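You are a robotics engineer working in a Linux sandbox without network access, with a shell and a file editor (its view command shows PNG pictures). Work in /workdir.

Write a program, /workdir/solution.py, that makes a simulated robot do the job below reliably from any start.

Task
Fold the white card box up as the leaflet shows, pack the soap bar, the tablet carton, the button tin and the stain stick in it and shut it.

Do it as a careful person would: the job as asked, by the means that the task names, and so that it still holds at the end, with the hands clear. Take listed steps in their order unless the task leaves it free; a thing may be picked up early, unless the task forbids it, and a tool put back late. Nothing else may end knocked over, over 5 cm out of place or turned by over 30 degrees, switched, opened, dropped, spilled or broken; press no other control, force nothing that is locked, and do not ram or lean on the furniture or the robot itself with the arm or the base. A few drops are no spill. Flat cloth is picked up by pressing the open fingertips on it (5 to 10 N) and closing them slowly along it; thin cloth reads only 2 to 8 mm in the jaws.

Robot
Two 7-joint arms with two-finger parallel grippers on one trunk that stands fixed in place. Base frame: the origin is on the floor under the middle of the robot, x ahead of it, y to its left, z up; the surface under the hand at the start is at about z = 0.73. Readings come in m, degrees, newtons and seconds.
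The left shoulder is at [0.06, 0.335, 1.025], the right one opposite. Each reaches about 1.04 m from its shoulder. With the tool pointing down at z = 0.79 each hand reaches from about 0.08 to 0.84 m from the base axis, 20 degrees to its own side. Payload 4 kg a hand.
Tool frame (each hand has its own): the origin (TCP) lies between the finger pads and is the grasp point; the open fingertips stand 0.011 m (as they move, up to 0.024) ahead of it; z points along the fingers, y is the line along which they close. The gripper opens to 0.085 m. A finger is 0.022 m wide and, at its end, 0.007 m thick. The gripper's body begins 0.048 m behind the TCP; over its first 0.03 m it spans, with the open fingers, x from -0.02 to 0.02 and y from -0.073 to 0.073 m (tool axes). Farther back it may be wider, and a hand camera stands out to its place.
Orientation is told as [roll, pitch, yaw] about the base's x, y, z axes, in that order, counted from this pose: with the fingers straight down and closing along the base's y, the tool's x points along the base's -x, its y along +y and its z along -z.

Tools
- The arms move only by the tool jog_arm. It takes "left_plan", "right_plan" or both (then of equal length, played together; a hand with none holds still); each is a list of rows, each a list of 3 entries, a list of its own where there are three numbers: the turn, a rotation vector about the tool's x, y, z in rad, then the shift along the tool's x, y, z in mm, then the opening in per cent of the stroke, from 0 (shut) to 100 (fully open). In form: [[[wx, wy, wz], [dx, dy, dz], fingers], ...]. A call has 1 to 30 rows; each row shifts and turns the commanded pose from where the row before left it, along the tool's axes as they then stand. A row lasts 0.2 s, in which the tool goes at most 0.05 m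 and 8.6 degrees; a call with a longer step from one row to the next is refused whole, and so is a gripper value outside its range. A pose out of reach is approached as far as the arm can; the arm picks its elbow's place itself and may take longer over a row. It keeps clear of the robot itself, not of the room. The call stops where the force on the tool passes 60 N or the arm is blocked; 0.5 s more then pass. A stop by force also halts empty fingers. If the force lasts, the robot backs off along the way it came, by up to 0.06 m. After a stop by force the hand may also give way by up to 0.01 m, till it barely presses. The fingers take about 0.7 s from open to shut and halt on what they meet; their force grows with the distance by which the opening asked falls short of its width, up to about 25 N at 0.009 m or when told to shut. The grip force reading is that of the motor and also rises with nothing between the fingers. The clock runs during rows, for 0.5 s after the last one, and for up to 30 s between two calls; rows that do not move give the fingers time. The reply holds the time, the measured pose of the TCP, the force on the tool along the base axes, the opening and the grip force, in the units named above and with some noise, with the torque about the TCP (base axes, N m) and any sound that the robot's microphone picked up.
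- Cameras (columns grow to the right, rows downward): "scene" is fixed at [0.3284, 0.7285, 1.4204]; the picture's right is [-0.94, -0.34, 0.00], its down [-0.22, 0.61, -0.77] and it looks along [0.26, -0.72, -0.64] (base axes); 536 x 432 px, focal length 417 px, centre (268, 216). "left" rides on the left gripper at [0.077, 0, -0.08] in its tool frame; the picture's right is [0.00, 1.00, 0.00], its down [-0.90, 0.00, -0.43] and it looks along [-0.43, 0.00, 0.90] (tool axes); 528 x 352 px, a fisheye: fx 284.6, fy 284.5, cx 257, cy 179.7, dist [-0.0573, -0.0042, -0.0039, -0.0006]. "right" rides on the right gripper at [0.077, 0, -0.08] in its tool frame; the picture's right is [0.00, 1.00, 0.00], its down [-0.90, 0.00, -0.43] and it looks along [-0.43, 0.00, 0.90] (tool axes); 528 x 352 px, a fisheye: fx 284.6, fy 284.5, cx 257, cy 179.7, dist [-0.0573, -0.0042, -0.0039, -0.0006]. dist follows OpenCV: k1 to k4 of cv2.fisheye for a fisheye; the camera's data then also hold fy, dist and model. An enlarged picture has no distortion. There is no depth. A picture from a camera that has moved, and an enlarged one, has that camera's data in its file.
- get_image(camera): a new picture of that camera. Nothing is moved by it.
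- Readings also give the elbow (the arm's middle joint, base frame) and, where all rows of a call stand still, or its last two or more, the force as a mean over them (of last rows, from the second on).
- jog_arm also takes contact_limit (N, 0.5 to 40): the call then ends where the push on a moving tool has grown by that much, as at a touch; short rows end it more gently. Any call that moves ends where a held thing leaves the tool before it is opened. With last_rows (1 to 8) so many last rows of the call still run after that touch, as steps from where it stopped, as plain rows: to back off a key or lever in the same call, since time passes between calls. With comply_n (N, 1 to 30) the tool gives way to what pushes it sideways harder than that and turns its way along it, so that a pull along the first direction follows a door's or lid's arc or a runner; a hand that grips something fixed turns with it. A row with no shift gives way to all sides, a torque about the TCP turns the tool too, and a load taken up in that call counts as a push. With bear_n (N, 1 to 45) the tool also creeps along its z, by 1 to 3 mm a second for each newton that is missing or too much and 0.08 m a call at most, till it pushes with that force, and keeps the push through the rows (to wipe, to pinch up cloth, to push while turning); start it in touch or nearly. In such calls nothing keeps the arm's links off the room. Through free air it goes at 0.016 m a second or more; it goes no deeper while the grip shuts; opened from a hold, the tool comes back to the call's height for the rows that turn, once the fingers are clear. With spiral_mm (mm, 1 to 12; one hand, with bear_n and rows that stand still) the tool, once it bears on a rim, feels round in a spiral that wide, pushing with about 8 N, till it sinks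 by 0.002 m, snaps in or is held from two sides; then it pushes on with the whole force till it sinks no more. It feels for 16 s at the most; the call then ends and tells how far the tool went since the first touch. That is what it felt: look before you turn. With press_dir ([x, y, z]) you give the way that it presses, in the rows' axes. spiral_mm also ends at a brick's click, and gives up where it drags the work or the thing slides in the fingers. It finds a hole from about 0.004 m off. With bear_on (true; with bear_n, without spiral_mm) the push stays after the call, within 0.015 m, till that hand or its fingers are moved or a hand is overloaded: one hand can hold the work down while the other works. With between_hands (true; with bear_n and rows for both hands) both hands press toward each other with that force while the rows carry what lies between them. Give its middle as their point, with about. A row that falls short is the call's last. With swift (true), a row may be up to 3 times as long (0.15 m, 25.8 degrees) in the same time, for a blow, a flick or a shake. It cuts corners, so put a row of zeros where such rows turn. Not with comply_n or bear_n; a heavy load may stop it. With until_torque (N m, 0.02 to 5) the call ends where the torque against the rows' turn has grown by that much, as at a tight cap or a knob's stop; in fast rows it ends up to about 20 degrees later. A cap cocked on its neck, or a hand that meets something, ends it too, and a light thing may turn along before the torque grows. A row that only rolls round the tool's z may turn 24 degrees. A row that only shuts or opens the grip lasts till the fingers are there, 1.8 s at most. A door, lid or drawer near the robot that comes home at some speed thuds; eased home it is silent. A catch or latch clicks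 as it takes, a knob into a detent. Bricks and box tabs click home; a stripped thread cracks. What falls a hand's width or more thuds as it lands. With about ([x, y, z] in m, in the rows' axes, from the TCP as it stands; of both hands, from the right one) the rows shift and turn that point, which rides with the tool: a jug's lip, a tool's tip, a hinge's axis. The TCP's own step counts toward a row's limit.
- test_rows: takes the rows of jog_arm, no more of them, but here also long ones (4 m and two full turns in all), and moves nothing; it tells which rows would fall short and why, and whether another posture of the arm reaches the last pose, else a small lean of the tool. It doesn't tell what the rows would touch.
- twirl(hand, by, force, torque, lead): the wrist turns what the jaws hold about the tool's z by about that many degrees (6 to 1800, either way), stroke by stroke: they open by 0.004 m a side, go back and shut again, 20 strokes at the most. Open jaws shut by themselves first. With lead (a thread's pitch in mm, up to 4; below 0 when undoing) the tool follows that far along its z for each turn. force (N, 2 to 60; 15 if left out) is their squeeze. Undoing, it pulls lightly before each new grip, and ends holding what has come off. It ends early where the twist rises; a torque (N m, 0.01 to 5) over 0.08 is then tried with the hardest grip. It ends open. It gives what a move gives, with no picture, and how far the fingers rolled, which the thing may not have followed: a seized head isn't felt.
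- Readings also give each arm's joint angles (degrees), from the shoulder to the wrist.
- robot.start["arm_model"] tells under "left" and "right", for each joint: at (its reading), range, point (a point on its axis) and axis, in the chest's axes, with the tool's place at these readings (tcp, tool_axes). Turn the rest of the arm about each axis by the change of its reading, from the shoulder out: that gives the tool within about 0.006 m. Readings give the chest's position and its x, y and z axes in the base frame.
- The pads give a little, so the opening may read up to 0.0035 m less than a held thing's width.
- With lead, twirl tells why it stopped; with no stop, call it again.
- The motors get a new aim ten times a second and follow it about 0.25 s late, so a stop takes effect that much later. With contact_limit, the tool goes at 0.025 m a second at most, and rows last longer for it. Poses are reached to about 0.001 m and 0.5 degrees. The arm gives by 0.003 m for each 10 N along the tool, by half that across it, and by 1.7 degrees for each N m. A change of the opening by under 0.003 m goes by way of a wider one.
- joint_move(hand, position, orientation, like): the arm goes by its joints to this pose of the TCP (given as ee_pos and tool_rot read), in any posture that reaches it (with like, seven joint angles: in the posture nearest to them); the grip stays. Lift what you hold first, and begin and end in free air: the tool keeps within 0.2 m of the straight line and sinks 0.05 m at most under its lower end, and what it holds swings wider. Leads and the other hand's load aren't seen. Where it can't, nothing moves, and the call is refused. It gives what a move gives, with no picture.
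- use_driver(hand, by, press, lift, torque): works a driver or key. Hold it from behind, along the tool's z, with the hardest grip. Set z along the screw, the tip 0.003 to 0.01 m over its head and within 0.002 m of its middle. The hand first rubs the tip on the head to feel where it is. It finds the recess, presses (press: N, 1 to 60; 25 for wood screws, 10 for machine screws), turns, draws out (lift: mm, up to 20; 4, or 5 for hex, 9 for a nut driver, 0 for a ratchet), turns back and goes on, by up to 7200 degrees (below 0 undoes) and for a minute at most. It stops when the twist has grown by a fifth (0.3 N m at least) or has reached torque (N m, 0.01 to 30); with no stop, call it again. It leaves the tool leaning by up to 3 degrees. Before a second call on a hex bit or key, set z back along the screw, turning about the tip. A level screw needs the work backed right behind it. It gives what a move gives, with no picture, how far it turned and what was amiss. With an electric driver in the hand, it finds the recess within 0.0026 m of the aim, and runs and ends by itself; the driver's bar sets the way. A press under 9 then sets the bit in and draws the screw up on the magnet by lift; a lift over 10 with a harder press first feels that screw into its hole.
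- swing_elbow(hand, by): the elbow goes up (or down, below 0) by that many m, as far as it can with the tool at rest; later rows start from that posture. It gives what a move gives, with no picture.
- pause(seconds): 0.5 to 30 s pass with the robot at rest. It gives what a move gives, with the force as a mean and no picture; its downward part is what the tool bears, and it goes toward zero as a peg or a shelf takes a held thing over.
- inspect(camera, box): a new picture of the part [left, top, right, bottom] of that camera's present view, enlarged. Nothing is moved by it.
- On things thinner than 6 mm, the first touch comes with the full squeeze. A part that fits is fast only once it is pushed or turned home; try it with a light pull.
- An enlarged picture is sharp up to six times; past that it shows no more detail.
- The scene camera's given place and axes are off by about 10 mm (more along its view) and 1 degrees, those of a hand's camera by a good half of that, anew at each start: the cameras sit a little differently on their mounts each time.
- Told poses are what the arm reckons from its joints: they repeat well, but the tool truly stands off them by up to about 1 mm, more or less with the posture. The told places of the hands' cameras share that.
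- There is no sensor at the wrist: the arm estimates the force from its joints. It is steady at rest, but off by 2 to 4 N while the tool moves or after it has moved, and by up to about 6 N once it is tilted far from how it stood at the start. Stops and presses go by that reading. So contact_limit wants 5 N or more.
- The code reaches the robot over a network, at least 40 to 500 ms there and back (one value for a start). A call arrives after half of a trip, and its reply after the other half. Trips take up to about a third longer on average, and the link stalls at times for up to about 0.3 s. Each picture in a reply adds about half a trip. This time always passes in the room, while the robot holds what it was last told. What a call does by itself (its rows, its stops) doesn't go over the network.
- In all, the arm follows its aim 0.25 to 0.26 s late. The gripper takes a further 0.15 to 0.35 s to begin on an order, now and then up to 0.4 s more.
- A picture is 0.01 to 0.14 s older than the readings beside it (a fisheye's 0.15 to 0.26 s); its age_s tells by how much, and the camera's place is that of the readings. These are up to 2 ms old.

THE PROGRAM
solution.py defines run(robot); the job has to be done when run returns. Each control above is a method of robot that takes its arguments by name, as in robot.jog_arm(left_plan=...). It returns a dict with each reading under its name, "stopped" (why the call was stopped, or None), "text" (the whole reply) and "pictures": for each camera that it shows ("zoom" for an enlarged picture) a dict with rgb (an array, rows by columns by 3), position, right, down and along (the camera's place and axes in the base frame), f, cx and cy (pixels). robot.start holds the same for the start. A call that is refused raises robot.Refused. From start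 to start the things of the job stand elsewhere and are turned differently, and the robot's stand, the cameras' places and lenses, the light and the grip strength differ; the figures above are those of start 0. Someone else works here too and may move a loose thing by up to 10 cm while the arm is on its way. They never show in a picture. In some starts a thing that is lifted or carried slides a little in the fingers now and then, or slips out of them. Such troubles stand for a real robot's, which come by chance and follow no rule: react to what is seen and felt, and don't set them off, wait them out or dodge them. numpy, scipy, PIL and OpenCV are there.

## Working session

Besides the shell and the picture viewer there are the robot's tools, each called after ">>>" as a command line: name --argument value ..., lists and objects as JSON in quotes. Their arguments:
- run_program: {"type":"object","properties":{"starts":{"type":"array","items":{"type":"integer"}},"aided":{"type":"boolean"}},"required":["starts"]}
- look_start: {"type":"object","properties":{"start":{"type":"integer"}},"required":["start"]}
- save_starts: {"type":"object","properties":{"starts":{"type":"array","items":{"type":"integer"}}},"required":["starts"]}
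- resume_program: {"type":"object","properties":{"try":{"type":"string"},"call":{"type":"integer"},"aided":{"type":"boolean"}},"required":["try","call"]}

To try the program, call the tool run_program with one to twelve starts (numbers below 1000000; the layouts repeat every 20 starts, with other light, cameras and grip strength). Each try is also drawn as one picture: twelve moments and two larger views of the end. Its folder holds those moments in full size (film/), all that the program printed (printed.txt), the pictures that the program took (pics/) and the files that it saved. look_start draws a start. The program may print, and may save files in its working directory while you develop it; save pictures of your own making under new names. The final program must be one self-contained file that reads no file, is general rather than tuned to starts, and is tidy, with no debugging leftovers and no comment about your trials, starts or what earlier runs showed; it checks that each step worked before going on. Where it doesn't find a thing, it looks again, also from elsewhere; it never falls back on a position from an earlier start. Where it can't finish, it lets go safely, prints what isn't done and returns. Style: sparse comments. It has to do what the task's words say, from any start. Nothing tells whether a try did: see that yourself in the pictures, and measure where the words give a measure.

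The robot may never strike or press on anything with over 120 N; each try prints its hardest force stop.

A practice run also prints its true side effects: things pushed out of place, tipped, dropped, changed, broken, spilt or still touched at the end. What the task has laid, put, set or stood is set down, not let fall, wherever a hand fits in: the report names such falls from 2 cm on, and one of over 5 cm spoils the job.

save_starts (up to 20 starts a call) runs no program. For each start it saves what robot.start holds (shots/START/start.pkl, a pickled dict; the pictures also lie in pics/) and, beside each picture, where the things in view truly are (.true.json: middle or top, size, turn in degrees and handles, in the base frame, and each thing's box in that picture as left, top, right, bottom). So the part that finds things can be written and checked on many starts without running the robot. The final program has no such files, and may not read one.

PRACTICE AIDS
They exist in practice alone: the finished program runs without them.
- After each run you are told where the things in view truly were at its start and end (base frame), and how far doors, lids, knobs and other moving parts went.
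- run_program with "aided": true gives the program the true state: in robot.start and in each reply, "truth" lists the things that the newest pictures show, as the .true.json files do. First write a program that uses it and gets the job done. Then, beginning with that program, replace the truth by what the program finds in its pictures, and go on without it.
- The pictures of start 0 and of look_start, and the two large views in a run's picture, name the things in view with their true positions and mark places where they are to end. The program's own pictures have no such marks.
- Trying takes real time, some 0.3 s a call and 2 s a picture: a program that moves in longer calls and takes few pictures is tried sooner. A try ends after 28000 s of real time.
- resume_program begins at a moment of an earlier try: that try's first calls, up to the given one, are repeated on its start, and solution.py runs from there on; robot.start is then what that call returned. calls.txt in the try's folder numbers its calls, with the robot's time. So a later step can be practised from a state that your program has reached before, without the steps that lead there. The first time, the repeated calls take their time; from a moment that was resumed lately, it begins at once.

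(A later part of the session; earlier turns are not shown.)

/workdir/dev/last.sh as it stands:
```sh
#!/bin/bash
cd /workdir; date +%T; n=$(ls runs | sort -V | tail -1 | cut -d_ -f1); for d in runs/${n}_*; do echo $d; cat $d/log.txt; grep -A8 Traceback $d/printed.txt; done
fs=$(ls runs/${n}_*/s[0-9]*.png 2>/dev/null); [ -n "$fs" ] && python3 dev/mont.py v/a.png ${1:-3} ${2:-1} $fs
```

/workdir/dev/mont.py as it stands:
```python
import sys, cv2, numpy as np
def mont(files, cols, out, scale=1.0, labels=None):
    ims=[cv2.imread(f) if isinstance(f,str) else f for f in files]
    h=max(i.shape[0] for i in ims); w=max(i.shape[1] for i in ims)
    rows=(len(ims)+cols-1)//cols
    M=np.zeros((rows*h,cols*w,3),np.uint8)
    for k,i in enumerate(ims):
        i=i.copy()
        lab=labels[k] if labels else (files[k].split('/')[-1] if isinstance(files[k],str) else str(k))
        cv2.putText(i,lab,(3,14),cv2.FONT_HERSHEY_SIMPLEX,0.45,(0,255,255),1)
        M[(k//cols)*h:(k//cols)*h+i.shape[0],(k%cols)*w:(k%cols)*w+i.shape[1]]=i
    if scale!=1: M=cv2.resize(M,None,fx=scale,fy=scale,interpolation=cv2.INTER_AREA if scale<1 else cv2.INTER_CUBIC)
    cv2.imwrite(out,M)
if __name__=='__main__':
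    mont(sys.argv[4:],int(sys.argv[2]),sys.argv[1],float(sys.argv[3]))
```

>>> run_program --starts '[11,19]' --aided true

```text
start 11: the program ran to its end; ended at 393 s after 184 calls; force stops 0; side effects: none; picture: runs/016_start11/film.png
truly, at the start (base frame, m): white card box middle [0.582, 0.126, 0.743], turned 180.0 degrees; soap bar middle [0.719, 0.398, 0.752], turned 85.0 degrees; white card box inside top [0.582, 0.124, 0.745], turned 180.0 degrees; tablet carton middle [0.447, 0.378, 0.752], turned 36.0 degrees; button tin middle [0.617, -0.318, 0.751], turned 114.0 degrees; stain stick middle [0.528, -0.343, 0.752], turned 5.0 degrees; white card box inner wall middle [0.582, 0.298, 0.743], turned to -0.0 degrees (shut 90.0, open 0.0); white card box wall top middle [0.582, 0.269, 0.743], turned to -0.0 degrees (shut 90.0, open 0.0); white card box front wall middle [0.582, 0.239, 0.743], turned to -0.0 degrees (shut 90.0, open 0.0); white card box right front ear middle [0.459, 0.239, 0.743], turned to -0.0 degrees (shut 90.0, open 0.0); white card box right lid wing middle [0.468, -0.099, 0.743], turned to 0.0 degrees (shut 90.0, open 0.0); white card box lid middle [0.581, -0.096, 0.743], turned to 0.0 degrees (shut 90.0, open 0.0); white card box lid flap middle [0.581, -0.199, 0.743], turned to 0.0 degrees (shut 90.0, open 0.0); white card box left front ear middle [0.705, 0.238, 0.743], turned to -0.0 degrees (shut 90.0, open 0.0); white card box back wall middle [0.581, 0.012, 0.743], turned to -0.0 degrees (shut 90.0, open 0.0); white card box right side middle [0.458, 0.126, 0.743], turned to 0.0 degrees (shut 90.0, open 0.0)
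truly, at the end (base frame, m): white card box middle [0.557, 0.119, 0.743], turned -179.0 degrees; soap bar middle [0.592, 0.156, 0.755], turned 91.0 degrees; white card box inside top [0.557, 0.117, 0.745], turned -179.0 degrees; tablet carton middle [0.522, 0.154, 0.755], turned 91.0 degrees; button tin middle [0.522, 0.078, 0.754], turned 92.0 degrees; stain stick middle [0.591, 0.077, 0.755], turned 91.0 degrees; white card box lid flap middle [0.563, -0.188, 0.802], turned to 59.6 degrees (shut 90.0, open 0.0); white card box lid middle [0.561, -0.1, 0.768], turned to -3.1 degrees (shut 90.0, open 0.0); white card box right lid wing middle [0.47, -0.101, 0.789], turned to 92.9 degrees (shut 90.0, open 0.0); white card box left lid wing middle [0.653, -0.098, 0.789], turned to 89.4 degrees (shut 90.0, open 0.0); white card box back wall middle [0.559, 0.007, 0.749], turned to 12.4 degrees (shut 90.0, open 0.0); white card box wall top middle [0.556, 0.203, 0.796], turned to 91.1 degrees (shut 90.0, open 0.0); white card box right back ear middle [0.492, 0.035, 0.77], turned to 90.8 degrees (shut 90.0, open 0.0); white card box left back ear middle [0.625, 0.038, 0.769], turned to 91.6 degrees (shut 90.0, open 0.0); white card box front wall middle [0.556, 0.206, 0.77], turned to 89.5 degrees (shut 90.0, open 0.0); white card box inner wall middle [0.556, 0.199, 0.77], turned to 88.1 degrees (shut 90.0, open 0.0)
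truly, parts that move: white card box inner wall turns from 90 (shut) to 0 (open) degrees: -0 at the start, -0 to 107.9 on the way, 88.1 at the end; white card box wall top turns from 90 (shut) to 0 (open) degrees: -0 at the start, -0 to 97.7 on the way, 91.1 at the end; white card box front wall turns from 90 (shut) to 0 (open) degrees: -0 at the start, -0 to 90.8 on the way, 89.5 at the end; white card box right front ear turns from 90 (shut) to 0 (open) degrees: -0 at the start, -62.8 to 150.8 on the way, 89.6 at the end; white card box right lid wing turns from 90 (shut) to 0 (open) degrees: 0 at the start, 0 to 157.9 on the way, 92.9 at the end; white card box lid turns from 90 (shut) to 0 (open) degrees: 0 at the start, -4.1 to 6.2 on the way, -3.1 at the end; white card box lid flap turns from 90 (shut) to 0 (open) degrees: 0 at the start, -1.3 to 117.7 on the way, 59.6 at the end; white card box left front ear turns from 90 (shut) to 0 (open) degrees: -0 at the start, -27.9 to 139.4 on the way, 89.6 at the end

start 19: the program ran to its end; ended at 414 s after 181 calls; force stops 1, the hardest at 67 N; side effects: none; picture: runs/016_start19/film.png
truly, at the start (base frame, m): white card box middle [0.399, 0.192, 0.743], turned 180.0 degrees; soap bar middle [0.461, 0.524, 0.752], turned -83.0 degrees; white card box inside top [0.399, 0.19, 0.745], turned 180.0 degrees; tablet carton middle [0.294, 0.481, 0.752], turned -14.0 degrees; button tin middle [0.524, -0.221, 0.751], turned 117.0 degrees; stain stick middle [0.341, -0.272, 0.752], turned -170.0 degrees; white card box inner wall middle [0.399, 0.364, 0.743], turned to -0.0 degrees (shut 90.0, open 0.0); white card box lid middle [0.399, -0.03, 0.743], turned to 0.0 degrees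 (shut 90.0, open 0.0); white card box back wall middle [0.399, 0.078, 0.743], turned to -0.0 degrees (shut 90.0, open 0.0); white card box wall top middle [0.399, 0.335, 0.743], turned to -0.0 degrees (shut 90.0, open 0.0); white card box right lid wing middle [0.286, -0.033, 0.743], turned to 0.0 degrees (shut 90.0, open 0.0); white card box left front ear middle [0.522, 0.304, 0.743], turned to -0.0 degrees (shut 90.0, open 0.0); white card box right back ear middle [0.276, 0.079, 0.743], turned to 0.0 degrees (shut 90.0, open 0.0); laundry kit board middle [0.399, 0.12, 0.736], turned -90.0 degrees; white card box left lid wing middle [0.512, -0.033, 0.743], turned to 0.0 degrees (shut 90.0, open 0.0); white card box front wall middle [0.399, 0.305, 0.743], turned to -0.0 degrees (shut 90.0, open 0.0)
truly, at the end (base frame, m): white card box middle [0.426, 0.198, 0.743], turned -179.0 degrees; soap bar middle [0.46, 0.235, 0.755], turned -89.0 degrees; white card box inside top [0.426, 0.196, 0.745], turned -179.0 degrees; tablet carton middle [0.39, 0.233, 0.755], turned -89.0 degrees; button tin middle [0.392, 0.155, 0.754], turned 91.0 degrees; stain stick middle [0.461, 0.158, 0.755], turned -89.0 degrees; white card box lid flap middle [0.428, 0.125, 0.963], turned to -2.6 degrees (shut 90.0, open 0.0); white card box lid middle [0.428, 0.098, 0.863], turned to 55.7 degrees (shut 90.0, open 0.0); white card box left lid wing middle [0.52, 0.121, 0.86], turned to 90.5 degrees (shut 90.0, open 0.0); white card box right lid wing middle [0.337, 0.117, 0.86], turned to 94.4 degrees (shut 90.0, open 0.0); white card box wall top middle [0.424, 0.281, 0.796], turned to 94.9 degrees (shut 90.0, open 0.0); white card box front wall middle [0.424, 0.284, 0.77],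 turned to 89.5 degrees (shut 90.0, open 0.0); white card box back wall middle [0.428, 0.094, 0.764], turned to 49.7 degrees (shut 90.0, open 0.0); white card box inner wall middle [0.425, 0.277, 0.77], turned to 84.3 degrees (shut 90.0, open 0.0); white card box right front ear middle [0.357, 0.28, 0.77], turned to 89.6 degrees (shut 90.0, open 0.0); white card box left front ear middle [0.492, 0.282, 0.77], turned to 89.6 degrees (shut 90.0, open 0.0)
truly, parts that move: white card box inner wall turns from 90 (shut) to 0 (open) degrees: -0 at the start, -0 to 108.8 on the way, 84.3 at the end; white card box lid turns from 90 (shut) to 0 (open) degrees: 0 at the start, -4.1 to 94 on the way, 55.7 at the end; white card box back wall turns from 90 (shut) to 0 (open) degrees: -0 at the start, -0.2 to 90.5 on the way, 49.7 at the end; white card box wall top turns from 90 (shut) to 0 (open) degrees: -0 at the start, -0 to 97.7 on the way, 94.9 at the end; white card box right lid wing turns from 90 (shut) to 0 (open) degrees: 0 at the start, 0 to 160.7 on the way, 94.4 at the end; white card box left front ear turns from 90 (shut) to 0 (open) degrees: -0 at the start, -69.1 to 137.9 on the way, 89.6 at the end; white card box right back ear turns from 90 (shut) to 0 (open) degrees: 0 at the start, -70.7 to 158.5 on the way, 89.5 at the end; white card box left lid wing turns from 90 (shut) to 0 (open) degrees: 0 at the start, 0 to 154 on the way, 90.5 at the end
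```

```bash
cd /workdir; dev/last.sh 5 0.6 | cut -c1-150
```

```text
15:33:21
runs/016_start11
  #0 t=0 start  | box [0 0 1] 0 
MARK sides 0
  #8 t=16 lifted sN=30 | box [2 -0 1] 2 
  #10 t=25 over sN=156 efN=-63 ebN=-63 | box [6 -0 1] 3 
      r  tip [-68.5 -33.5 15.0] err [1.8 1.1 6.3] F [-3.3 -2.4 10.0] w0.0
  #11 t=28 side sN=91 efN=-31 ebN=-31 | box [6 -0 1] 3 
  #18 t=44 moved sN=90 efN=-31 ebN=-31 | box [43 -7 2] 0 
  #24 t=55 lifted sN=90 sF=34 | box [-1 2 1] 1 
  #26 t=64 over sN=90 sF=147 efF=-28 ebN=-31 ebF=-28 | box [0 3 1] 1 
      l  tip [76.3 36.1 23.2] err [5.4 1.0 11.8] F [2.4 1.0 14.5] w0.0
  #27 t=66 side sN=90 sF=86 efF=-12 ebN=-31 ebF=-12 | box [0 3 1] 1 
MARK ears 29
  #33 t=82 moved sF=90 efF=-12 ebF=-12 | box [0 0 1] 0 
  #37 t=94 over sN=90 sF=90 efF=-12 ebF=161 | box [0 0 1] 0 
  #38 t=96 ear sF=90 efF=-12 ebF=95 | box [0 0 1] 0 
  #48 t=114 over sN=90 sF=90 efN=-31 efF=139 ebF=95 | box [0 0 2] 0 
  #49 t=116 ear sF=90 efN=-31 efF=79 ebF=95 | box [0 0 1] 0 
  #59 t=137 over sN=90 efN=-31 efF=79 ebN=156 ebF=94 | box [0 0 1] 0 
  #60 t=140 ear sN=90 efN=-31 ebN=92 ebF=94 | box [0 1 1] 0 
  #70 t=159 over sN=90 efN=151 efF=79 ebN=92 ebF=94 | box [-1 0 1] 0 
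  #71 t=161 ear sN=90 efN=87 efF=79 ebN=92 ebF=94 | box [0 0 1] 0 
  #72 t=161 ears sN=90 efN=87 efF=79 ebN=92 ebF=94 | box [0 0 1] 0 
MARK chain 72
  #73 t=165 lifted sN=89 efN=87 ebN=91 ebF=94 bw=4 | box [0 2 24] 0 9
  #75 t=168 down sN=90 efN=87 efF=79 ebN=91 ebF=94 fw=31 wt=9 iw=8 | box [0 -1 2] 0 
  #76 t=170 up sN=90 efN=89 efF=88 ebN=91 ebF=94 fw=85 wt=5 iw=4 | box [1 -3 1] -1 
  #77 t=172 over sN=89 sF=81 efN=100 efF=96 ebN=91 fw=91 wt=42 iw=12 | box [4 -6 1] -2 
  #78 t=174 flat sN=90 sF=90 efN=90 efF=90 ebN=91 fw=88 wt=96 iw=12 | box [3 -5 1] -2 
      l  tip [49.0 42.8 49.9] err [-1.0 -3.6 4.7] F [-6.2 -0.1 5.6] w0.0
  #80 t=177 let go sN=90 sF=90 efN=90 efF=90 ebN=91 ebF=94 fw=88 wt=97 iw=11 | box [4 -4 1] -2 
  #81 t=180 taken sN=90 sF=90 efN=90 efF=90 ebN=91 ebF=94 fw=88 wt=98 iw=18 | box [5 -4 1] -2 
      r  tip [-31.4 46.7 41.5] err [0.6 0.9 4.8] F [-2.0 -1.5 6.0] w0.0
  #83 t=182 backed sN=90 sF=90 efN=90 efF=90 ebN=91 ebF=94 fw=88 wt=98 iw=18 | box [5 -4 1] -2 
      l  tip [-31.7 92.1 41.1] err [0.3 -1.2 0.5] F [-2.4 2.4 0.6] w0.0
  #84 t=184 in sN=90 sF=90 efN=90 efF=90 ebN=91 ebF=94 fw=89 wt=98 iw=54 | box [5 -1 1] -2 
      r  tip [-29.5 52.1 20.5] err [2.4 -1.5 2.8] F [-1.0 -3.3 4.9] w0.0
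  #85 t=185 in fw=89 wt=97 iw=62 | box [5 0 1] -2 
      r  tip [-29.5 57.9 17.7] err [2.4 -3.7 2.1] F [0.1 -7.3 5.0] w0.0
      l  tip [-32.1 93.8 41.1] err [-0.1 1.4 0.5] F [-4.1 7.3 0.6] w0.0
  #86 t=186 in fw=89 wt=96 iw=63 | box [7 2 2] -2 
      r  tip [-27.6 60.0 18.4] err [4.4 -11.2 -3.1] F [0.2 -14.2 0.6] w0.0
      l  tip [-30.1 95.7 41.5] err [1.8 7.2 1.0] F [-3.6 13.5 2.0] w0.0
  #87 t=188 in fw=90 wt=91 iw=69 | box [8 5 2] -1 
      r  tip [-26.8 63.0 19.0] err [5.2 -15.0 -5.4] F [-1.3 -20.1 -0.6] w0.0
      l  tip [-29.1 97.0 41.4] err [2.7 11.5 0.9] F [-3.6 19.6 2.8] w0.0
  #88 t=188 in fw=90 wt=74 iw=96 | box [11 5 2] 0 
      r  tip [-26.0 67.5 22.3] err [5.9 -15.4 -4.1] F [-0.8 -21.8 2.0] w0.0
      l  tip [-28.5 95.6 41.1] err [3.2 13.0 0.7] F [-5.3 24.4 4.8] w0.0
  #89 t=190 in fw=90 wt=72 iw=108 | box [11 2 2] 1 
      r  tip [-26.0 70.2 22.8] err [6.0 -16.8 -4.6] F [-0.9 -21.1 1.0] w0.0
      l  tip [-28.5 92.4 41.0] err [3.2 12.8 0.6] F [-4.5 22.6 2.7] w0.0
  #90 t=192 eased sN=90 sF=90 efN=90 efF=90 ebN=91 ebF=94 fw=90 wt=79 iw=100 | box [8 5 1] 1 
  #91 t=195 free sN=90 sF=90 efN=90 efF=90 ebN=91 fw=90 wt=79 iw=100 | box [8 5 1] 1 
   !! None ['heard: click, click']
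  #93 t=198 seat fw=90 wt=81 iw=98 | box [0 0 1] 1 
      l  tip [0.5 79.1 56.7] err [0.5 -0.9 4.7] F [-3.0 0.1 7.4] w0.0
  #94 t=198 seat fw=90 wt=89 iw=90 | box [0 0 1] 1 
      l  tip [0.6 77.8 55.6] err [0.6 -2.2 9.6] F [-5.7 1.0 16.5] w0.0
  #95 t=200 seat fw=90 wt=93 iw=86 | box [0 0 1] 1 
      l  tip [0.6 77.6 55.0] err [0.5 -2.4 15.0] F [-8.8 1.6 26.4] w0.0
  #96 t=201 seated sN=90 sF=90 efN=90 efF=90 ebN=91 fw=90 wt=94 iw=86 | box [0 0 2] 1 
  #97 t=201 tray sN=90 sF=90 efN=90 efF=90 ebN=91 fw=90 wt=94 iw=86 | box [0 0 2] 1 
MARK raise_lid 97
  #102 t=212 tilted sN=90 sF=90 efN=90 efF=90 ebF=94 fw=90 wt=94 iw=87 lid=-1 | box [-1 15 51] 1 34
      l  tip [0.2 94.5 19.6] err [0.2 -0.9 0.6] F [-1.8 3.3 0.6] w9.7
  #103 t=212 tilt sN=90 sF=90 efN=90 efF=90 ebF=94 fw=90 wt=94 iw=87 lid=-1 | box [-1 15 51] 1 34
  #105 t=215 clamped sN=90 sF=90 efN=90 efF=90 fw=90 wt=94 iw=87 lid=-4 | box [0 15 51] 1 34
      r  tip [0.5 -233.3 188.5] err [0.6 -0.4 -0.3] F [-2.3 -1.0 -2.0] w2.7
  #107 t=222 back wall up sN=90 sF=90 efN=90 efF=90 fw=90 wt=94 iw=87 lid=5 flap=-1 | box [-0 -1 2] 1 
      r  tip [0.6 -87.5 200.8] err [0.7 -0.8 0.2] F [1.2 -1.6 2.3] w3.2
      l  tip [0.9 82.4 21.2] err [0.7 -0.6 1.4] F [-2.1 2.2 1.4] w9.7
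  #108 t=222 bw sN=90 sF=90 efN=90 efF=90 fw=90 wt=94 iw=87 lid=5 flap=-1 | box [-0 -1 2] 1 
  #111 t=227 free sF=90 efN=90 efF=90 fw=90 wt=92 iw=87 lid=1 | box [-1 0 2] 1 
MARK wings 111
  #114 t=240 over bw=49 lid=6 wN=158 | box [8 -0 4] 0 1
      l  tip [-72.3 -167.8 131.3] err [-0.0 1.1 0.6] F [-5.1 3.8 3.0] w0.0
      r  tip [2.8 -206.2 162.2] err [2.7 -2.6 -0.3] F [1.0 -2.3 -0.5] w3.2
  #115 t=240 wing sN=90 sF=90 ebN=91 ebF=94 bw=49 lid=6 wN=158 | box [8 -0 4] 0 1
  #116 t=242 wing bw=51 lid=3 wN=93 | box [3 2 3] 0 1
  #119 t=256 over bw=49 lid=5 wN=93 wF=152 | box [1 -0 1] 0 
      l  tip [73.7 -165.8 133.2] err [1.3 3.1 2.5] F [-1.9 4.2 3.4] w0.0
      r  tip [-0.0 -205.8 160.9] err [0.1 -2.2 -1.6] F [-2.4 -2.9 -1.8] w3.2
  #120 t=256 wing sN=90 sF=90 ebN=91 ebF=94 bw=49 lid=5 wN=93 wF=152 | box [1 -0 1] 0 
  #121 t=258 wing bw=51 lid=3 wN=93 wF=89 | box [2 2 3] 1 1
  #124 t=263 held sN=90 efN=90 efF=90 fw=90 wt=92 iw=88 lid=2 wN=93 wF=89 | box [0 0 2] 1 
  #127 t=267 flap sN=90 sF=90 efN=90 efF=90 fw=90 wt=92 iw=88 lid=2 wF=89 | box [0 0 2] 1 
  #129 t=272 over sN=90 efN=90 efF=90 fw=90 wt=92 iw=88 wN=93 wF=89 flap=118 | box [0 0 2] 1 
      r  tip [1.0 -290.1 61.3] err [1.0 -0.1 0.7] F [1.9 1.8 1.8] w3.2
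  #130 t=272 flap sN=90 efN=90 efF=90 fw=90 wt=92 iw=88 wN=93 wF=89 flap=118 | box [0 0 2] 1 
  #135 t=280 free sN=90 sF=90 efN=90 efF=90 fw=90 wt=91 iw=88 wF=89 flap=64 | box [0 0 1] 1 
MARK pack 135
      l grip tip [171.1 263.5 6.0] err [0.4 -0.5 1.0] F [-0.2 0.1 0.1] w44.0
      l set tip [35.4 36.5 8.8] err [0.4 -0.5 1.3] F [-2.0 0.1 2.6] w44.0
  #142 t=292 soap bar  | box [0 0 1] 1 
    [35.6 36.4 13.0] 91.0
      l grip tip [-101.8 248.6 5.1] err [-0.1 -0.2 0.1] F [-0.8 0.0 -0.6] w45.9
      l set tip [-34.9 36.1 8.1] err [0.1 0.0 0.6] F [-2.4 1.6 2.9] w45.9
  #149 t=304 tablet carton  | box [0 0 1] 1 
    [-34.4 35.6 13.0] 91.0
      r grip tip [55.9 -450.7 6.2] err [0.7 -0.7 1.2] F [-1.1 0.0 1.6] w40.0
      r set tip [-35.2 -42.5 8.9] err [-0.2 -0.5 1.4] F [-1.1 0.1 5.4] w40.0
  #156 t=320 button tin  | box [0 0 1] 1 
    [-34.7 -40.4 12.0] 92.0
      r grip tip [-32.6 -474.4 4.7] err [0.7 -0.9 -0.3] F [1.1 0.5 1.4] w25.9
      r set tip [35.4 -41.3 10.4] err [0.4 -0.4 2.9] F [-1.6 -1.1 6.0] w25.9
  #163 t=338 stain stick  | box [3 -0 1] 1 
    [35.3 -42.6 13.0] 91.0
MARK shut 163
   !! None ['right hand out of reach, approached as far as the arm can: row 1 (row 1: joint 4 at its end (1 is at the shoulder); short by 0.015 m and 
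      l  tip [1.1 76.0 54.1] err [1.2 0.0 0.7] F [-2.9 3.5 2.2] w0.0
  #168 t=357 up sN=90 sF=91 efN=90 efF=90 ebN=91 ebF=92 fw=90 wt=91 iw=88 | box [1 -13 1] 1 
      r  tip [-0.2 -62.1 188.8] err [-0.2 0.8 -0.1] F [-0.9 -0.3 0.3] w0.0
  #169 t=359 wings sN=90 sF=91 efN=90 efF=90 ebN=91 ebF=92 fw=90 wt=91 iw=88 | box [1 -13 1] 1 
      r  tip [1.0 -21.9 157.0] err [0.8 0.4 0.2] F [-1.3 -1.1 0.8] w0.0
  #170 t=359 wings sN=90 sF=91 efN=90 efF=90 ebN=91 ebF=92 fw=90 wt=91 iw=88 | box [1 -13 1] 1 
  #171 t=362 down sF=91 efN=90 efF=90 ebN=91 ebF=92 fw=90 wt=91 iw=88 bw=12 | box [1 -13 1] 1 
      r  tip [0.3 -47.4 77.1] err [0.1 -0.0 -0.0] F [-0.1 0.2 1.6] w0.0
  #172 t=364 left off sF=91 efN=90 efF=90 ebN=91 ebF=92 fw=90 wt=91 iw=88 bw=12 | box [1 -13 1] 1 
  #173 t=365 down sN=90 sF=91 efN=90 ebN=91 ebF=92 fw=90 wt=91 iw=88 bw=12 | box [1 -13 1] 1 
      r  tip [0.5 -42.9 67.5] err [0.4 0.4 -0.1] F [-0.2 -1.0 1.2] w0.0
  #174 t=367 flap sF=91 efN=90 efF=90 ebN=91 ebF=92 fw=90 wt=91 iw=88 bw=12 | box [1 -13 1] 1 
      l  tip [0.7 66.9 91.1] err [0.7 -0.1 0.2] F [-4.1 3.5 2.4] w0.0
  #175 t=369 flap in sF=91 efN=90 efF=90 ebN=91 ebF=92 fw=90 wt=91 iw=88 bw=12 | box [1 -13 1] 1 
      l  tip [0.8 74.1 65.0] err [0.8 0.1 0.1] F [-3.8 1.8 2.7] w0.0
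      r  tip [1.0 -41.3 49.3] err [0.9 -0.1 0.1] F [0.2 0.2 0.7] w0.0
  #176 t=369 in sF=91 efN=90 efF=90 ebN=91 ebF=92 fw=90 wt=91 iw=88 bw=12 | box [1 -13 1] 1 
  #177 t=371 out sN=90 sF=91 efN=90 ebN=91 ebF=92 fw=90 wt=91 iw=88 bw=12 | box [1 -13 1] 1 
  #178 t=373 pressed sF=91 efN=90 efF=90 ebN=91 ebF=92 fw=90 wt=91 iw=88 bw=12 | box [1 -13 1] 1 
      l  tip [0.6 54.3 55.4] err [0.6 -0.7 -0.6] F [-1.8 0.6 0.3] w0.0
  #180 t=383 pressed sF=91 efN=90 efF=90 ebN=91 ebF=92 fw=90 wt=91 iw=88 bw=12 | box [1 -13 1] 1 
      l  tip [1.6 53.4 51.7] err [1.5 -1.5 3.7] F [-1.2 -1.0 6.3] w0.0
      r  tip [1.1 -41.6 51.5] err [1.0 -0.2 0.1] F [-0.2 -0.5 1.0] w0.0
  #181 t=385 free sN=90 sF=91 efN=90 efF=90 ebN=91 ebF=92 fw=90 wt=91 iw=88 | box [-0 -12 1] 1 
  #183 t=392 end ebN=91 ebF=92 fw=90 wt=91 iw=88 bw=12 lid=-3 wN=93 wF=89 flap=60 | box [-0 -12 1] 1 
  #184 t=392 end ebN=91 ebF=92 fw=90 wt=91 iw=88 bw=12 lid=-3 wN=93 wF=89 flap=60 | box [-0 -12 1] 1 
runs/016_start19
  #0 t=0 start  | box [0 0 1] 0 
MARK sides 0
  #8 t=18 lifted sN=33 | box [0 0 1] 2 
  #10 t=27 over sN=159 efN=-71 ebN=-71 | box [1 -0 1] 2 
      r  tip [-71.2 -33.5 14.5] err [-0.9 1.2 5.9] F [-5.1 -3.1 11.4] w0.0
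  #11 t=30 side sN=93 efN=-38 ebN=-38 | box [1 -0 1] 2 
  #18 t=47 moved sN=90 efN=-38 ebN=-38 | box [45 -5 2] 0 
  #24 t=58 lifted sN=90 sF=37 | box [0 1 1] 1 
  #26 t=68 over sN=90 sF=158 efF=-69 ebN=-38 ebF=-69 | box [0 2 1] 1 
      l  tip [72.2 35.2 16.0] err [1.4 0.3 6.3] F [2.7 1.0 12.3] w0.0
  #27 t=71 side sN=90 sF=92 efN=-38 efF=-37 ebN=-38 ebF=-37 | box [1 2 1] 1 
MARK ears 29
  #33 t=86 moved sF=90 efF=-37 ebN=-38 ebF=-37 | box [0 0 2] 0 
  #37 t=99 over sN=90 sF=90 efF=-37 ebF=159 | box [0 0 2] 0 
  #38 t=101 ear sF=90 efF=-37 ebF=93 | box [0 0 2] 0 
  #48 t=120 over sN=90 sF=90 efN=-38 efF=138 ebF=93 | box [1 0 2] 0 
  #49 t=122 ear sF=90 efF=78 ebF=93 | box [1 0 2] 0 
  #59 t=147 over sN=90 efN=-38 efF=78 ebN=158 ebF=93 | box [-1 -1 2] 0 
  #60 t=149 ear sN=90 efN=-38 ebN=93 ebF=93 | box [0 0 2] 0 
  #70 t=169 over sN=90 efN=150 efF=78 ebN=93 ebF=93 | box [0 0 2] 0 
  #71 t=171 ear sN=90 efN=87 efF=78 ebN=93 ebF=93 | box [0 -1 2] 0 
  #72 t=171 ears sN=90 efN=87 efF=78 ebN=93 ebF=93 | box [0 -1 2] 0 
MARK chain 72
  #73 t=176 lifted sN=89 efN=87 ebN=93 ebF=93 bw=4 | box [0 2 24] 0 9
  #75 t=179 down sN=90 efN=87 efF=80 ebN=92 ebF=93 fw=32 wt=9 iw=8 | box [1 -1 2] 0 
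  #76 t=181 up sN=90 efN=89 efF=89 ebN=92 ebF=93 fw=85 wt=5 iw=5 | box [1 -2 1] 0 
  #77 t=183 over sN=90 sF=84 efN=95 efF=94 ebN=92 fw=91 wt=43 iw=12 | box [3 -4 1] -2 
  #78 t=186 flat sN=90 sF=90 efN=90 efF=90 ebN=92 fw=89 wt=96 iw=11 | box [3 -3 1] -1 
      l  tip [48.3 44.7 49.9] err [-1.6 -1.7 4.7] F [-4.2 -2.3 8.1] w0.0
  #80 t=190 let go sN=90 sF=90 efN=90 efF=90 ebN=92 fw=89 wt=97 iw=11 | box [4 -3 1] -1 
  #81 t=192 taken sN=90 sF=90 efN=90 efF=90 ebN=92 ebF=93 fw=89 wt=98 iw=18 | box [4 -3 1] -1 
      r  tip [-30.5 46.9 42.2] err [1.4 1.2 5.5] F [-0.6 -1.6 7.4] w0.0
  #83 t=195 backed sN=90 sF=90 efN=90 efF=90 ebN=92 ebF=93 fw=89 wt=98 iw=18 | box [4 -3 1] -1 
      l  tip [-32.5 93.4 42.4] err [-0.4 0.1 1.8] F [-1.0 0.2 2.6] w0.0
  #84 t=197 in sN=90 sF=90 efN=90 efF=90 ebN=92 ebF=93 fw=89 wt=97 iw=54 | box [4 0 1] -2 
      r  tip [-29.7 53.1 20.4] err [2.3 -0.6 2.7] F [1.0 -3.5 5.5] w0.0
  #85 t=198 in fw=89 wt=97 iw=62 | box [5 2 1] -2 
      r  tip [-28.6 58.7 17.9] err [3.4 -2.9 2.2] F [-0.1 -7.0 6.0] w0.0
      l  tip [-31.8 95.0 42.3] err [0.2 2.6 1.7] F [-0.5 4.5 3.0] w0.0
  #86 t=200 in fw=90 wt=93 iw=66 | box [6 4 2] -2 
      r  tip [-27.8 61.4 18.5] err [4.2 -9.8 -3.0] F [0.7 -15.7 1.7] w0.0
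      l  tip [-30.5 96.6 42.5] err [1.4 8.1 2.0] F [-1.1 13.4 5.0] w0.0
  #87 t=201 in fw=90 wt=88 iw=74 | box [7 5 2] -2 
      r  tip [-26.6 63.8 19.5] err [5.4 -14.2 -4.9] F [0.0 -20.5 1.1] w0.0
      l  tip [-29.6 97.3 42.5] err [2.2 11.7 2.1] F [-0.6 19.2 6.1] w0.0
  #88 t=202 in fw=90 wt=71 iw=109 | box [10 2 2] 0 
      r  tip [-26.2 70.6 22.9] err [5.8 -12.5 -3.6] F [1.2 -17.4 0.9] w0.0
      l  tip [-29.6 92.6 42.7] err [2.3 10.0 2.3] F [-1.3 16.2 5.5] w0.0
  #89 t=204 eased sN=90 sF=90 efN=90 efF=90 ebN=92 ebF=92 fw=90 wt=79 iw=100 | box [7 3 1] 1 
  #90 t=207 free sN=90 efN=90 efF=90 ebN=92 fw=90 wt=79 iw=100 | box [7 3 1] 1 
   !! None ['heard: click, click']
  #92 t=211 seat fw=90 wt=81 iw=98 | box [0 0 1] 1 
      l  tip [0.3 79.6 56.7] err [0.2 -0.4 4.7] F [0.6 -1.2 8.0] w0.0
  #93 t=212 seat fw=90 wt=89 iw=90 | box [0 0 1] 1 
      l  tip [0.7 79.5 55.5] err [0.6 -0.5 9.5] F [-2.9 -1.4 19.5] w0.0
  #94 t=213 seat fw=90 wt=95 iw=84 | box [0 0 1] 1 
      l  tip [0.9 79.1 54.8] err [0.8 -0.9 14.8] F [-5.7 -0.4 31.9] w0.0
  #95 t=214 seated sN=90 sF=90 efN=90 efF=90 ebN=92 fw=90 wt=95 iw=84 | box [0 0 2] 1 
  #96 t=214 tray sN=90 sF=90 efN=90 efF=90 ebN=92 fw=90 wt=95 iw=84 | box [0 0 2] 1 
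MARK raise_lid 96
  #101 t=225 tilted sN=90 sF=90 efN=90 efF=90 ebN=92 fw=90 wt=95 iw=86 lid=-1 | box [0 15 52] 1 34
      l  tip [-0.0 95.8 21.3] err [0.0 0.5 2.3] F [-0.5 -0.2 1.7] w9.6
  #102 t=225 tilt sN=90 sF=90 efN=90 efF=90 ebN=92 fw=90 wt=95 iw=86 lid=-1 | box [0 15 52] 1 34
  #104 t=228 clamped sN=90 sF=90 efN=90 efF=90 fw=90 wt=95 iw=86 lid=-4 | box [0 15 52] 1 34
      r  tip [-0.0 -233.3 190.3] err [-0.1 -0.4 1.6] F [-1.2 -0.6 0.9] w2.8
  #106 t=236 back wall up sN=90 sF=90 efN=90 efF=90 fw=90 wt=94 iw=87 lid=5 flap=-1 | box [0 0 2] 1 
      r  tip [0.2 -86.8 201.2] err [0.4 -0.2 0.6] F [1.3 -2.9 1.1] w3.1
      l  tip [-0.4 83.6 21.9] err [-0.5 0.5 2.1] F [-0.3 1.8 4.6] w9.6
  #107 t=236 bw sN=90 sF=90 efN=90 efF=90 fw=90 wt=94 iw=87 lid=5 flap=-1 | box [0 0 2] 1 
  #110 t=242 free sF=90 efN=90 efF=90 fw=90 wt=93 iw=87 lid=1 | box [-1 1 2] 1 
MARK wings 110
  #113 t=255 over bw=51 lid=4 wN=161 | box [4 -0 3] 1 1
      l  tip [-72.5 -167.8 131.9] err [-0.2 1.1 1.2] F [-2.5 3.5 4.5] w0.0
      r  tip [1.8 -205.1 163.0] err [1.6 -1.5 0.5] F [3.0 -3.0 -1.3] w3.1
  #114 t=255 wing sN=90 sF=90 ebN=92 ebF=92 bw=51 lid=4 wN=161 | box [4 -0 3] 1 1
  #115 t=257 wing bw=51 lid=2 wN=95 | box [1 3 3] 1 1
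  #118 t=271 over bw=50 lid=5 wN=95 wF=154 | box [-1 1 2] 0 
      l  tip [73.6 -165.3 133.4] err [1.1 3.6 2.7] F [1.7 2.6 5.6] w0.0
      r  tip [-0.9 -204.5 162.1] err [-0.8 -0.8 -0.4] F [-0.2 -3.6 -1.4] w3.1
  #119 t=271 wing sF=90 ebN=92 ebF=92 bw=50 lid=5 wN=95 wF=154 | box [-1 1 2] 0 
  #120 t=274 wing bw=51 lid=2 wN=95 wF=91 | box [1 3 3] 1 1
  #123 t=280 held sN=90 efN=90 efF=90 fw=90 wt=93 iw=88 lid=1 wN=95 wF=91 | box [0 0 2] 1 
  #126 t=284 flap sN=90 sF=90 efN=90 efF=90 fw=90 wt=93 iw=88 lid=2 wN=95 | box [0 0 2] 1 
  #128 t=289 over sN=90 efN=90 efF=90 fw=90 wt=93 iw=88 wN=95 wF=91 flap=118 | box [0 0 2] 1 
      r  tip [-0.4 -290.5 61.8] err [-0.3 -0.5 1.3] F [2.8 -1.3 1.6] w2.8
  #129 t=289 flap sN=90 efN=90 efF=90 fw=90 wt=93 iw=88 wN=95 wF=91 flap=118 | box [0 0 2] 1 
  #134 t=298 free sN=90 sF=90 efN=90 efF=90 fw=90 wt=92 iw=88 wN=95 flap=65 | box [0 0 1] 1 
MARK pack 134
      l grip tip [41.3 327.6 6.3] err [-0.5 1.3 1.3] F [0.6 -1.2 1.5] w44.0
      l set tip [34.7 37.8 9.1] err [-0.3 0.8 1.6] F [-0.5 0.8 5.1] w44.0
  #141 t=312 soap bar  | box [0 0 1] 1 
    [34.6 36.4 13.0] -89.0
      l grip tip [-126.7 286.9 5.8] err [-0.6 0.6 0.8] F [-0.9 0.8 2.9] w45.9
      l set tip [-35.0 37.6 8.8] err [-0.1 1.5 1.3] F [0.3 -0.3 1.3] w45.9
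  #148 t=327 tablet carton  | box [0 0 1] 1 
    [-35.4 35.6 13.0] -89.0
      r grip tip [91.1 -420.6 7.0] err [-0.6 -0.9 2.0] F [1.0 -0.4 2.2] w40.0
      r set tip [-34.2 -41.6 10.1] err [0.9 0.4 2.6] F [0.8 -0.4 4.2] w40.0
  #155 t=343 button tin  | box [0 0 1] 1 
    [-35.7 -42.4 12.0] 91.0
      r grip tip [-92.2 -467.1 6.7] err [-0.1 0.4 1.7] F [1.6 -0.5 1.8] w26.0
      r set tip [35.4 -40.9 10.0] err [0.4 0.1 2.5] F [0.3 -1.1 5.5] w26.0
  #162 t=362 stain stick  | box [0 0 1] 1 
    [34.3 -40.6 13.0] -89.0
MARK shut 162
      l  tip [-0.4 77.5 60.2] err [-0.5 1.5 6.7] F [-0.2 0.9 18.4] w0.0
  #165 t=373 up sN=90 efN=90 efF=90 fw=90 wt=92 iw=88 lid=12 wN=95 wF=91 flap=64 | box [0 0 2] 1 
      r  tip [-0.2 -62.4 189.2] err [-0.3 0.6 0.4] F [1.0 -2.3 1.2] w0.0
  #166 t=375 wings sN=90 efN=90 efF=90 fw=90 wt=92 iw=88 lid=34 wN=95 wF=91 flap=64 | box [0 0 1] 1 
      r  tip [-0.5 -21.6 157.8] err [-0.6 0.8 1.0] F [0.1 -2.2 1.4] w0.0
  #167 t=375 wings sN=90 efN=90 efF=90 fw=90 wt=92 iw=88 lid=33 wN=95 wF=91 flap=64 | box [0 0 1] 1 
  #168 t=379 down efN=90 efF=90 ebN=92 ebF=92 fw=90 wt=92 iw=88 bw=90 lid=61 flap=64 | box [0 0 1] 1 
      r  tip [0.5 -47.4 78.9] err [0.4 0.1 1.8] F [2.4 -0.3 4.4] w0.0
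  #169 t=381 left off ebN=92 ebF=92 fw=90 wt=92 iw=88 bw=90 lid=61 wN=95 wF=91 flap=64 | box [0 0 1] 1 
  #170 t=382 down ebN=92 ebF=92 fw=90 wt=92 iw=88 bw=90 lid=73 wN=95 flap=64 | box [0 0 1] 1 
      r  tip [0.2 -43.3 69.6] err [0.2 0.1 2.1] F [1.8 -1.1 4.9] w0.0
  #171 t=384 flap efN=90 efF=90 ebN=89 ebF=90 fw=90 wt=92 iw=88 bw=86 lid=78 flap=84 | box [0 0 1] 1 
      l  tip [0.6 71.0 91.5] err [0.5 4.0 0.7] F [-1.6 6.3 3.9] w0.0
  #172 t=386 flap in efN=90 efF=90 ebN=90 ebF=90 fw=90 wt=94 iw=86 bw=90 lid=74 flap=91 | box [1 -0 1] 1 
      l  tip [0.8 79.7 69.6] err [0.7 5.7 4.6] F [-0.7 7.5 13.7] w0.0
      r  tip [1.2 -41.0 69.2] err [1.2 -0.1 19.9] F [-5.8 -10.8 32.8] w0.0
  #173 t=386 in efN=90 efF=90 ebN=90 ebF=90 fw=90 wt=94 iw=86 bw=90 lid=74 flap=91 | box [1 -0 1] 1 
  #174 t=389 out ebN=90 ebF=90 fw=90 wt=94 iw=86 bw=90 lid=74 wN=95 flap=89 | box [1 -0 1] 1 
   !! stopped in row 6 (left hand): the force on the tool passed its limit at 67 N (the readings are from after the stop); the commanded pose is now t
  #175 t=391 pressed ebN=90 ebF=90 fw=90 wt=95 iw=84 bw=87 lid=79 wN=95 flap=65 | box [1 -0 1] 1 
      l  tip [0.6 53.1 94.4] err [0.0 0.0 0.0] F [0.0 -0.7 2.5] w0.0
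   !! None ['stops so far: 1, the hardest at 67 N']
  #177 t=403 pressed efN=90 efF=90 ebN=90 ebF=90 fw=89 wt=95 iw=84 bw=88 lid=94 flap=-54 | box [1 1 1] 1 
      l  tip [1.1 53.3 52.4] err [1.0 -1.5 4.4] F [1.1 -3.4 12.1] w0.0
      r  tip [3.2 -44.1 70.1] err [3.1 -2.8 18.6] F [-0.1 -0.5 1.4] w0.0
   !! None ['stops so far: 1, the hardest at 67 N']
  #178 t=405 free efN=90 efF=90 fw=90 wt=95 iw=84 bw=85 lid=70 wN=94 wF=90 flap=-5 | box [1 1 1] 1 
   !! None ['stops so far: 1, the hardest at 67 N']
  #180 t=414 end efN=90 efF=90 fw=90 wt=95 iw=84 bw=50 lid=56 wN=94 wF=90 flap=-3 | box [1 1 1] 1 
  #181 t=414 end efN=90 efF=90 fw=90 wt=95 iw=84 bw=50 lid=56 wN=94 wF=90 flap=-3 | box [1 1 1] 1 
```

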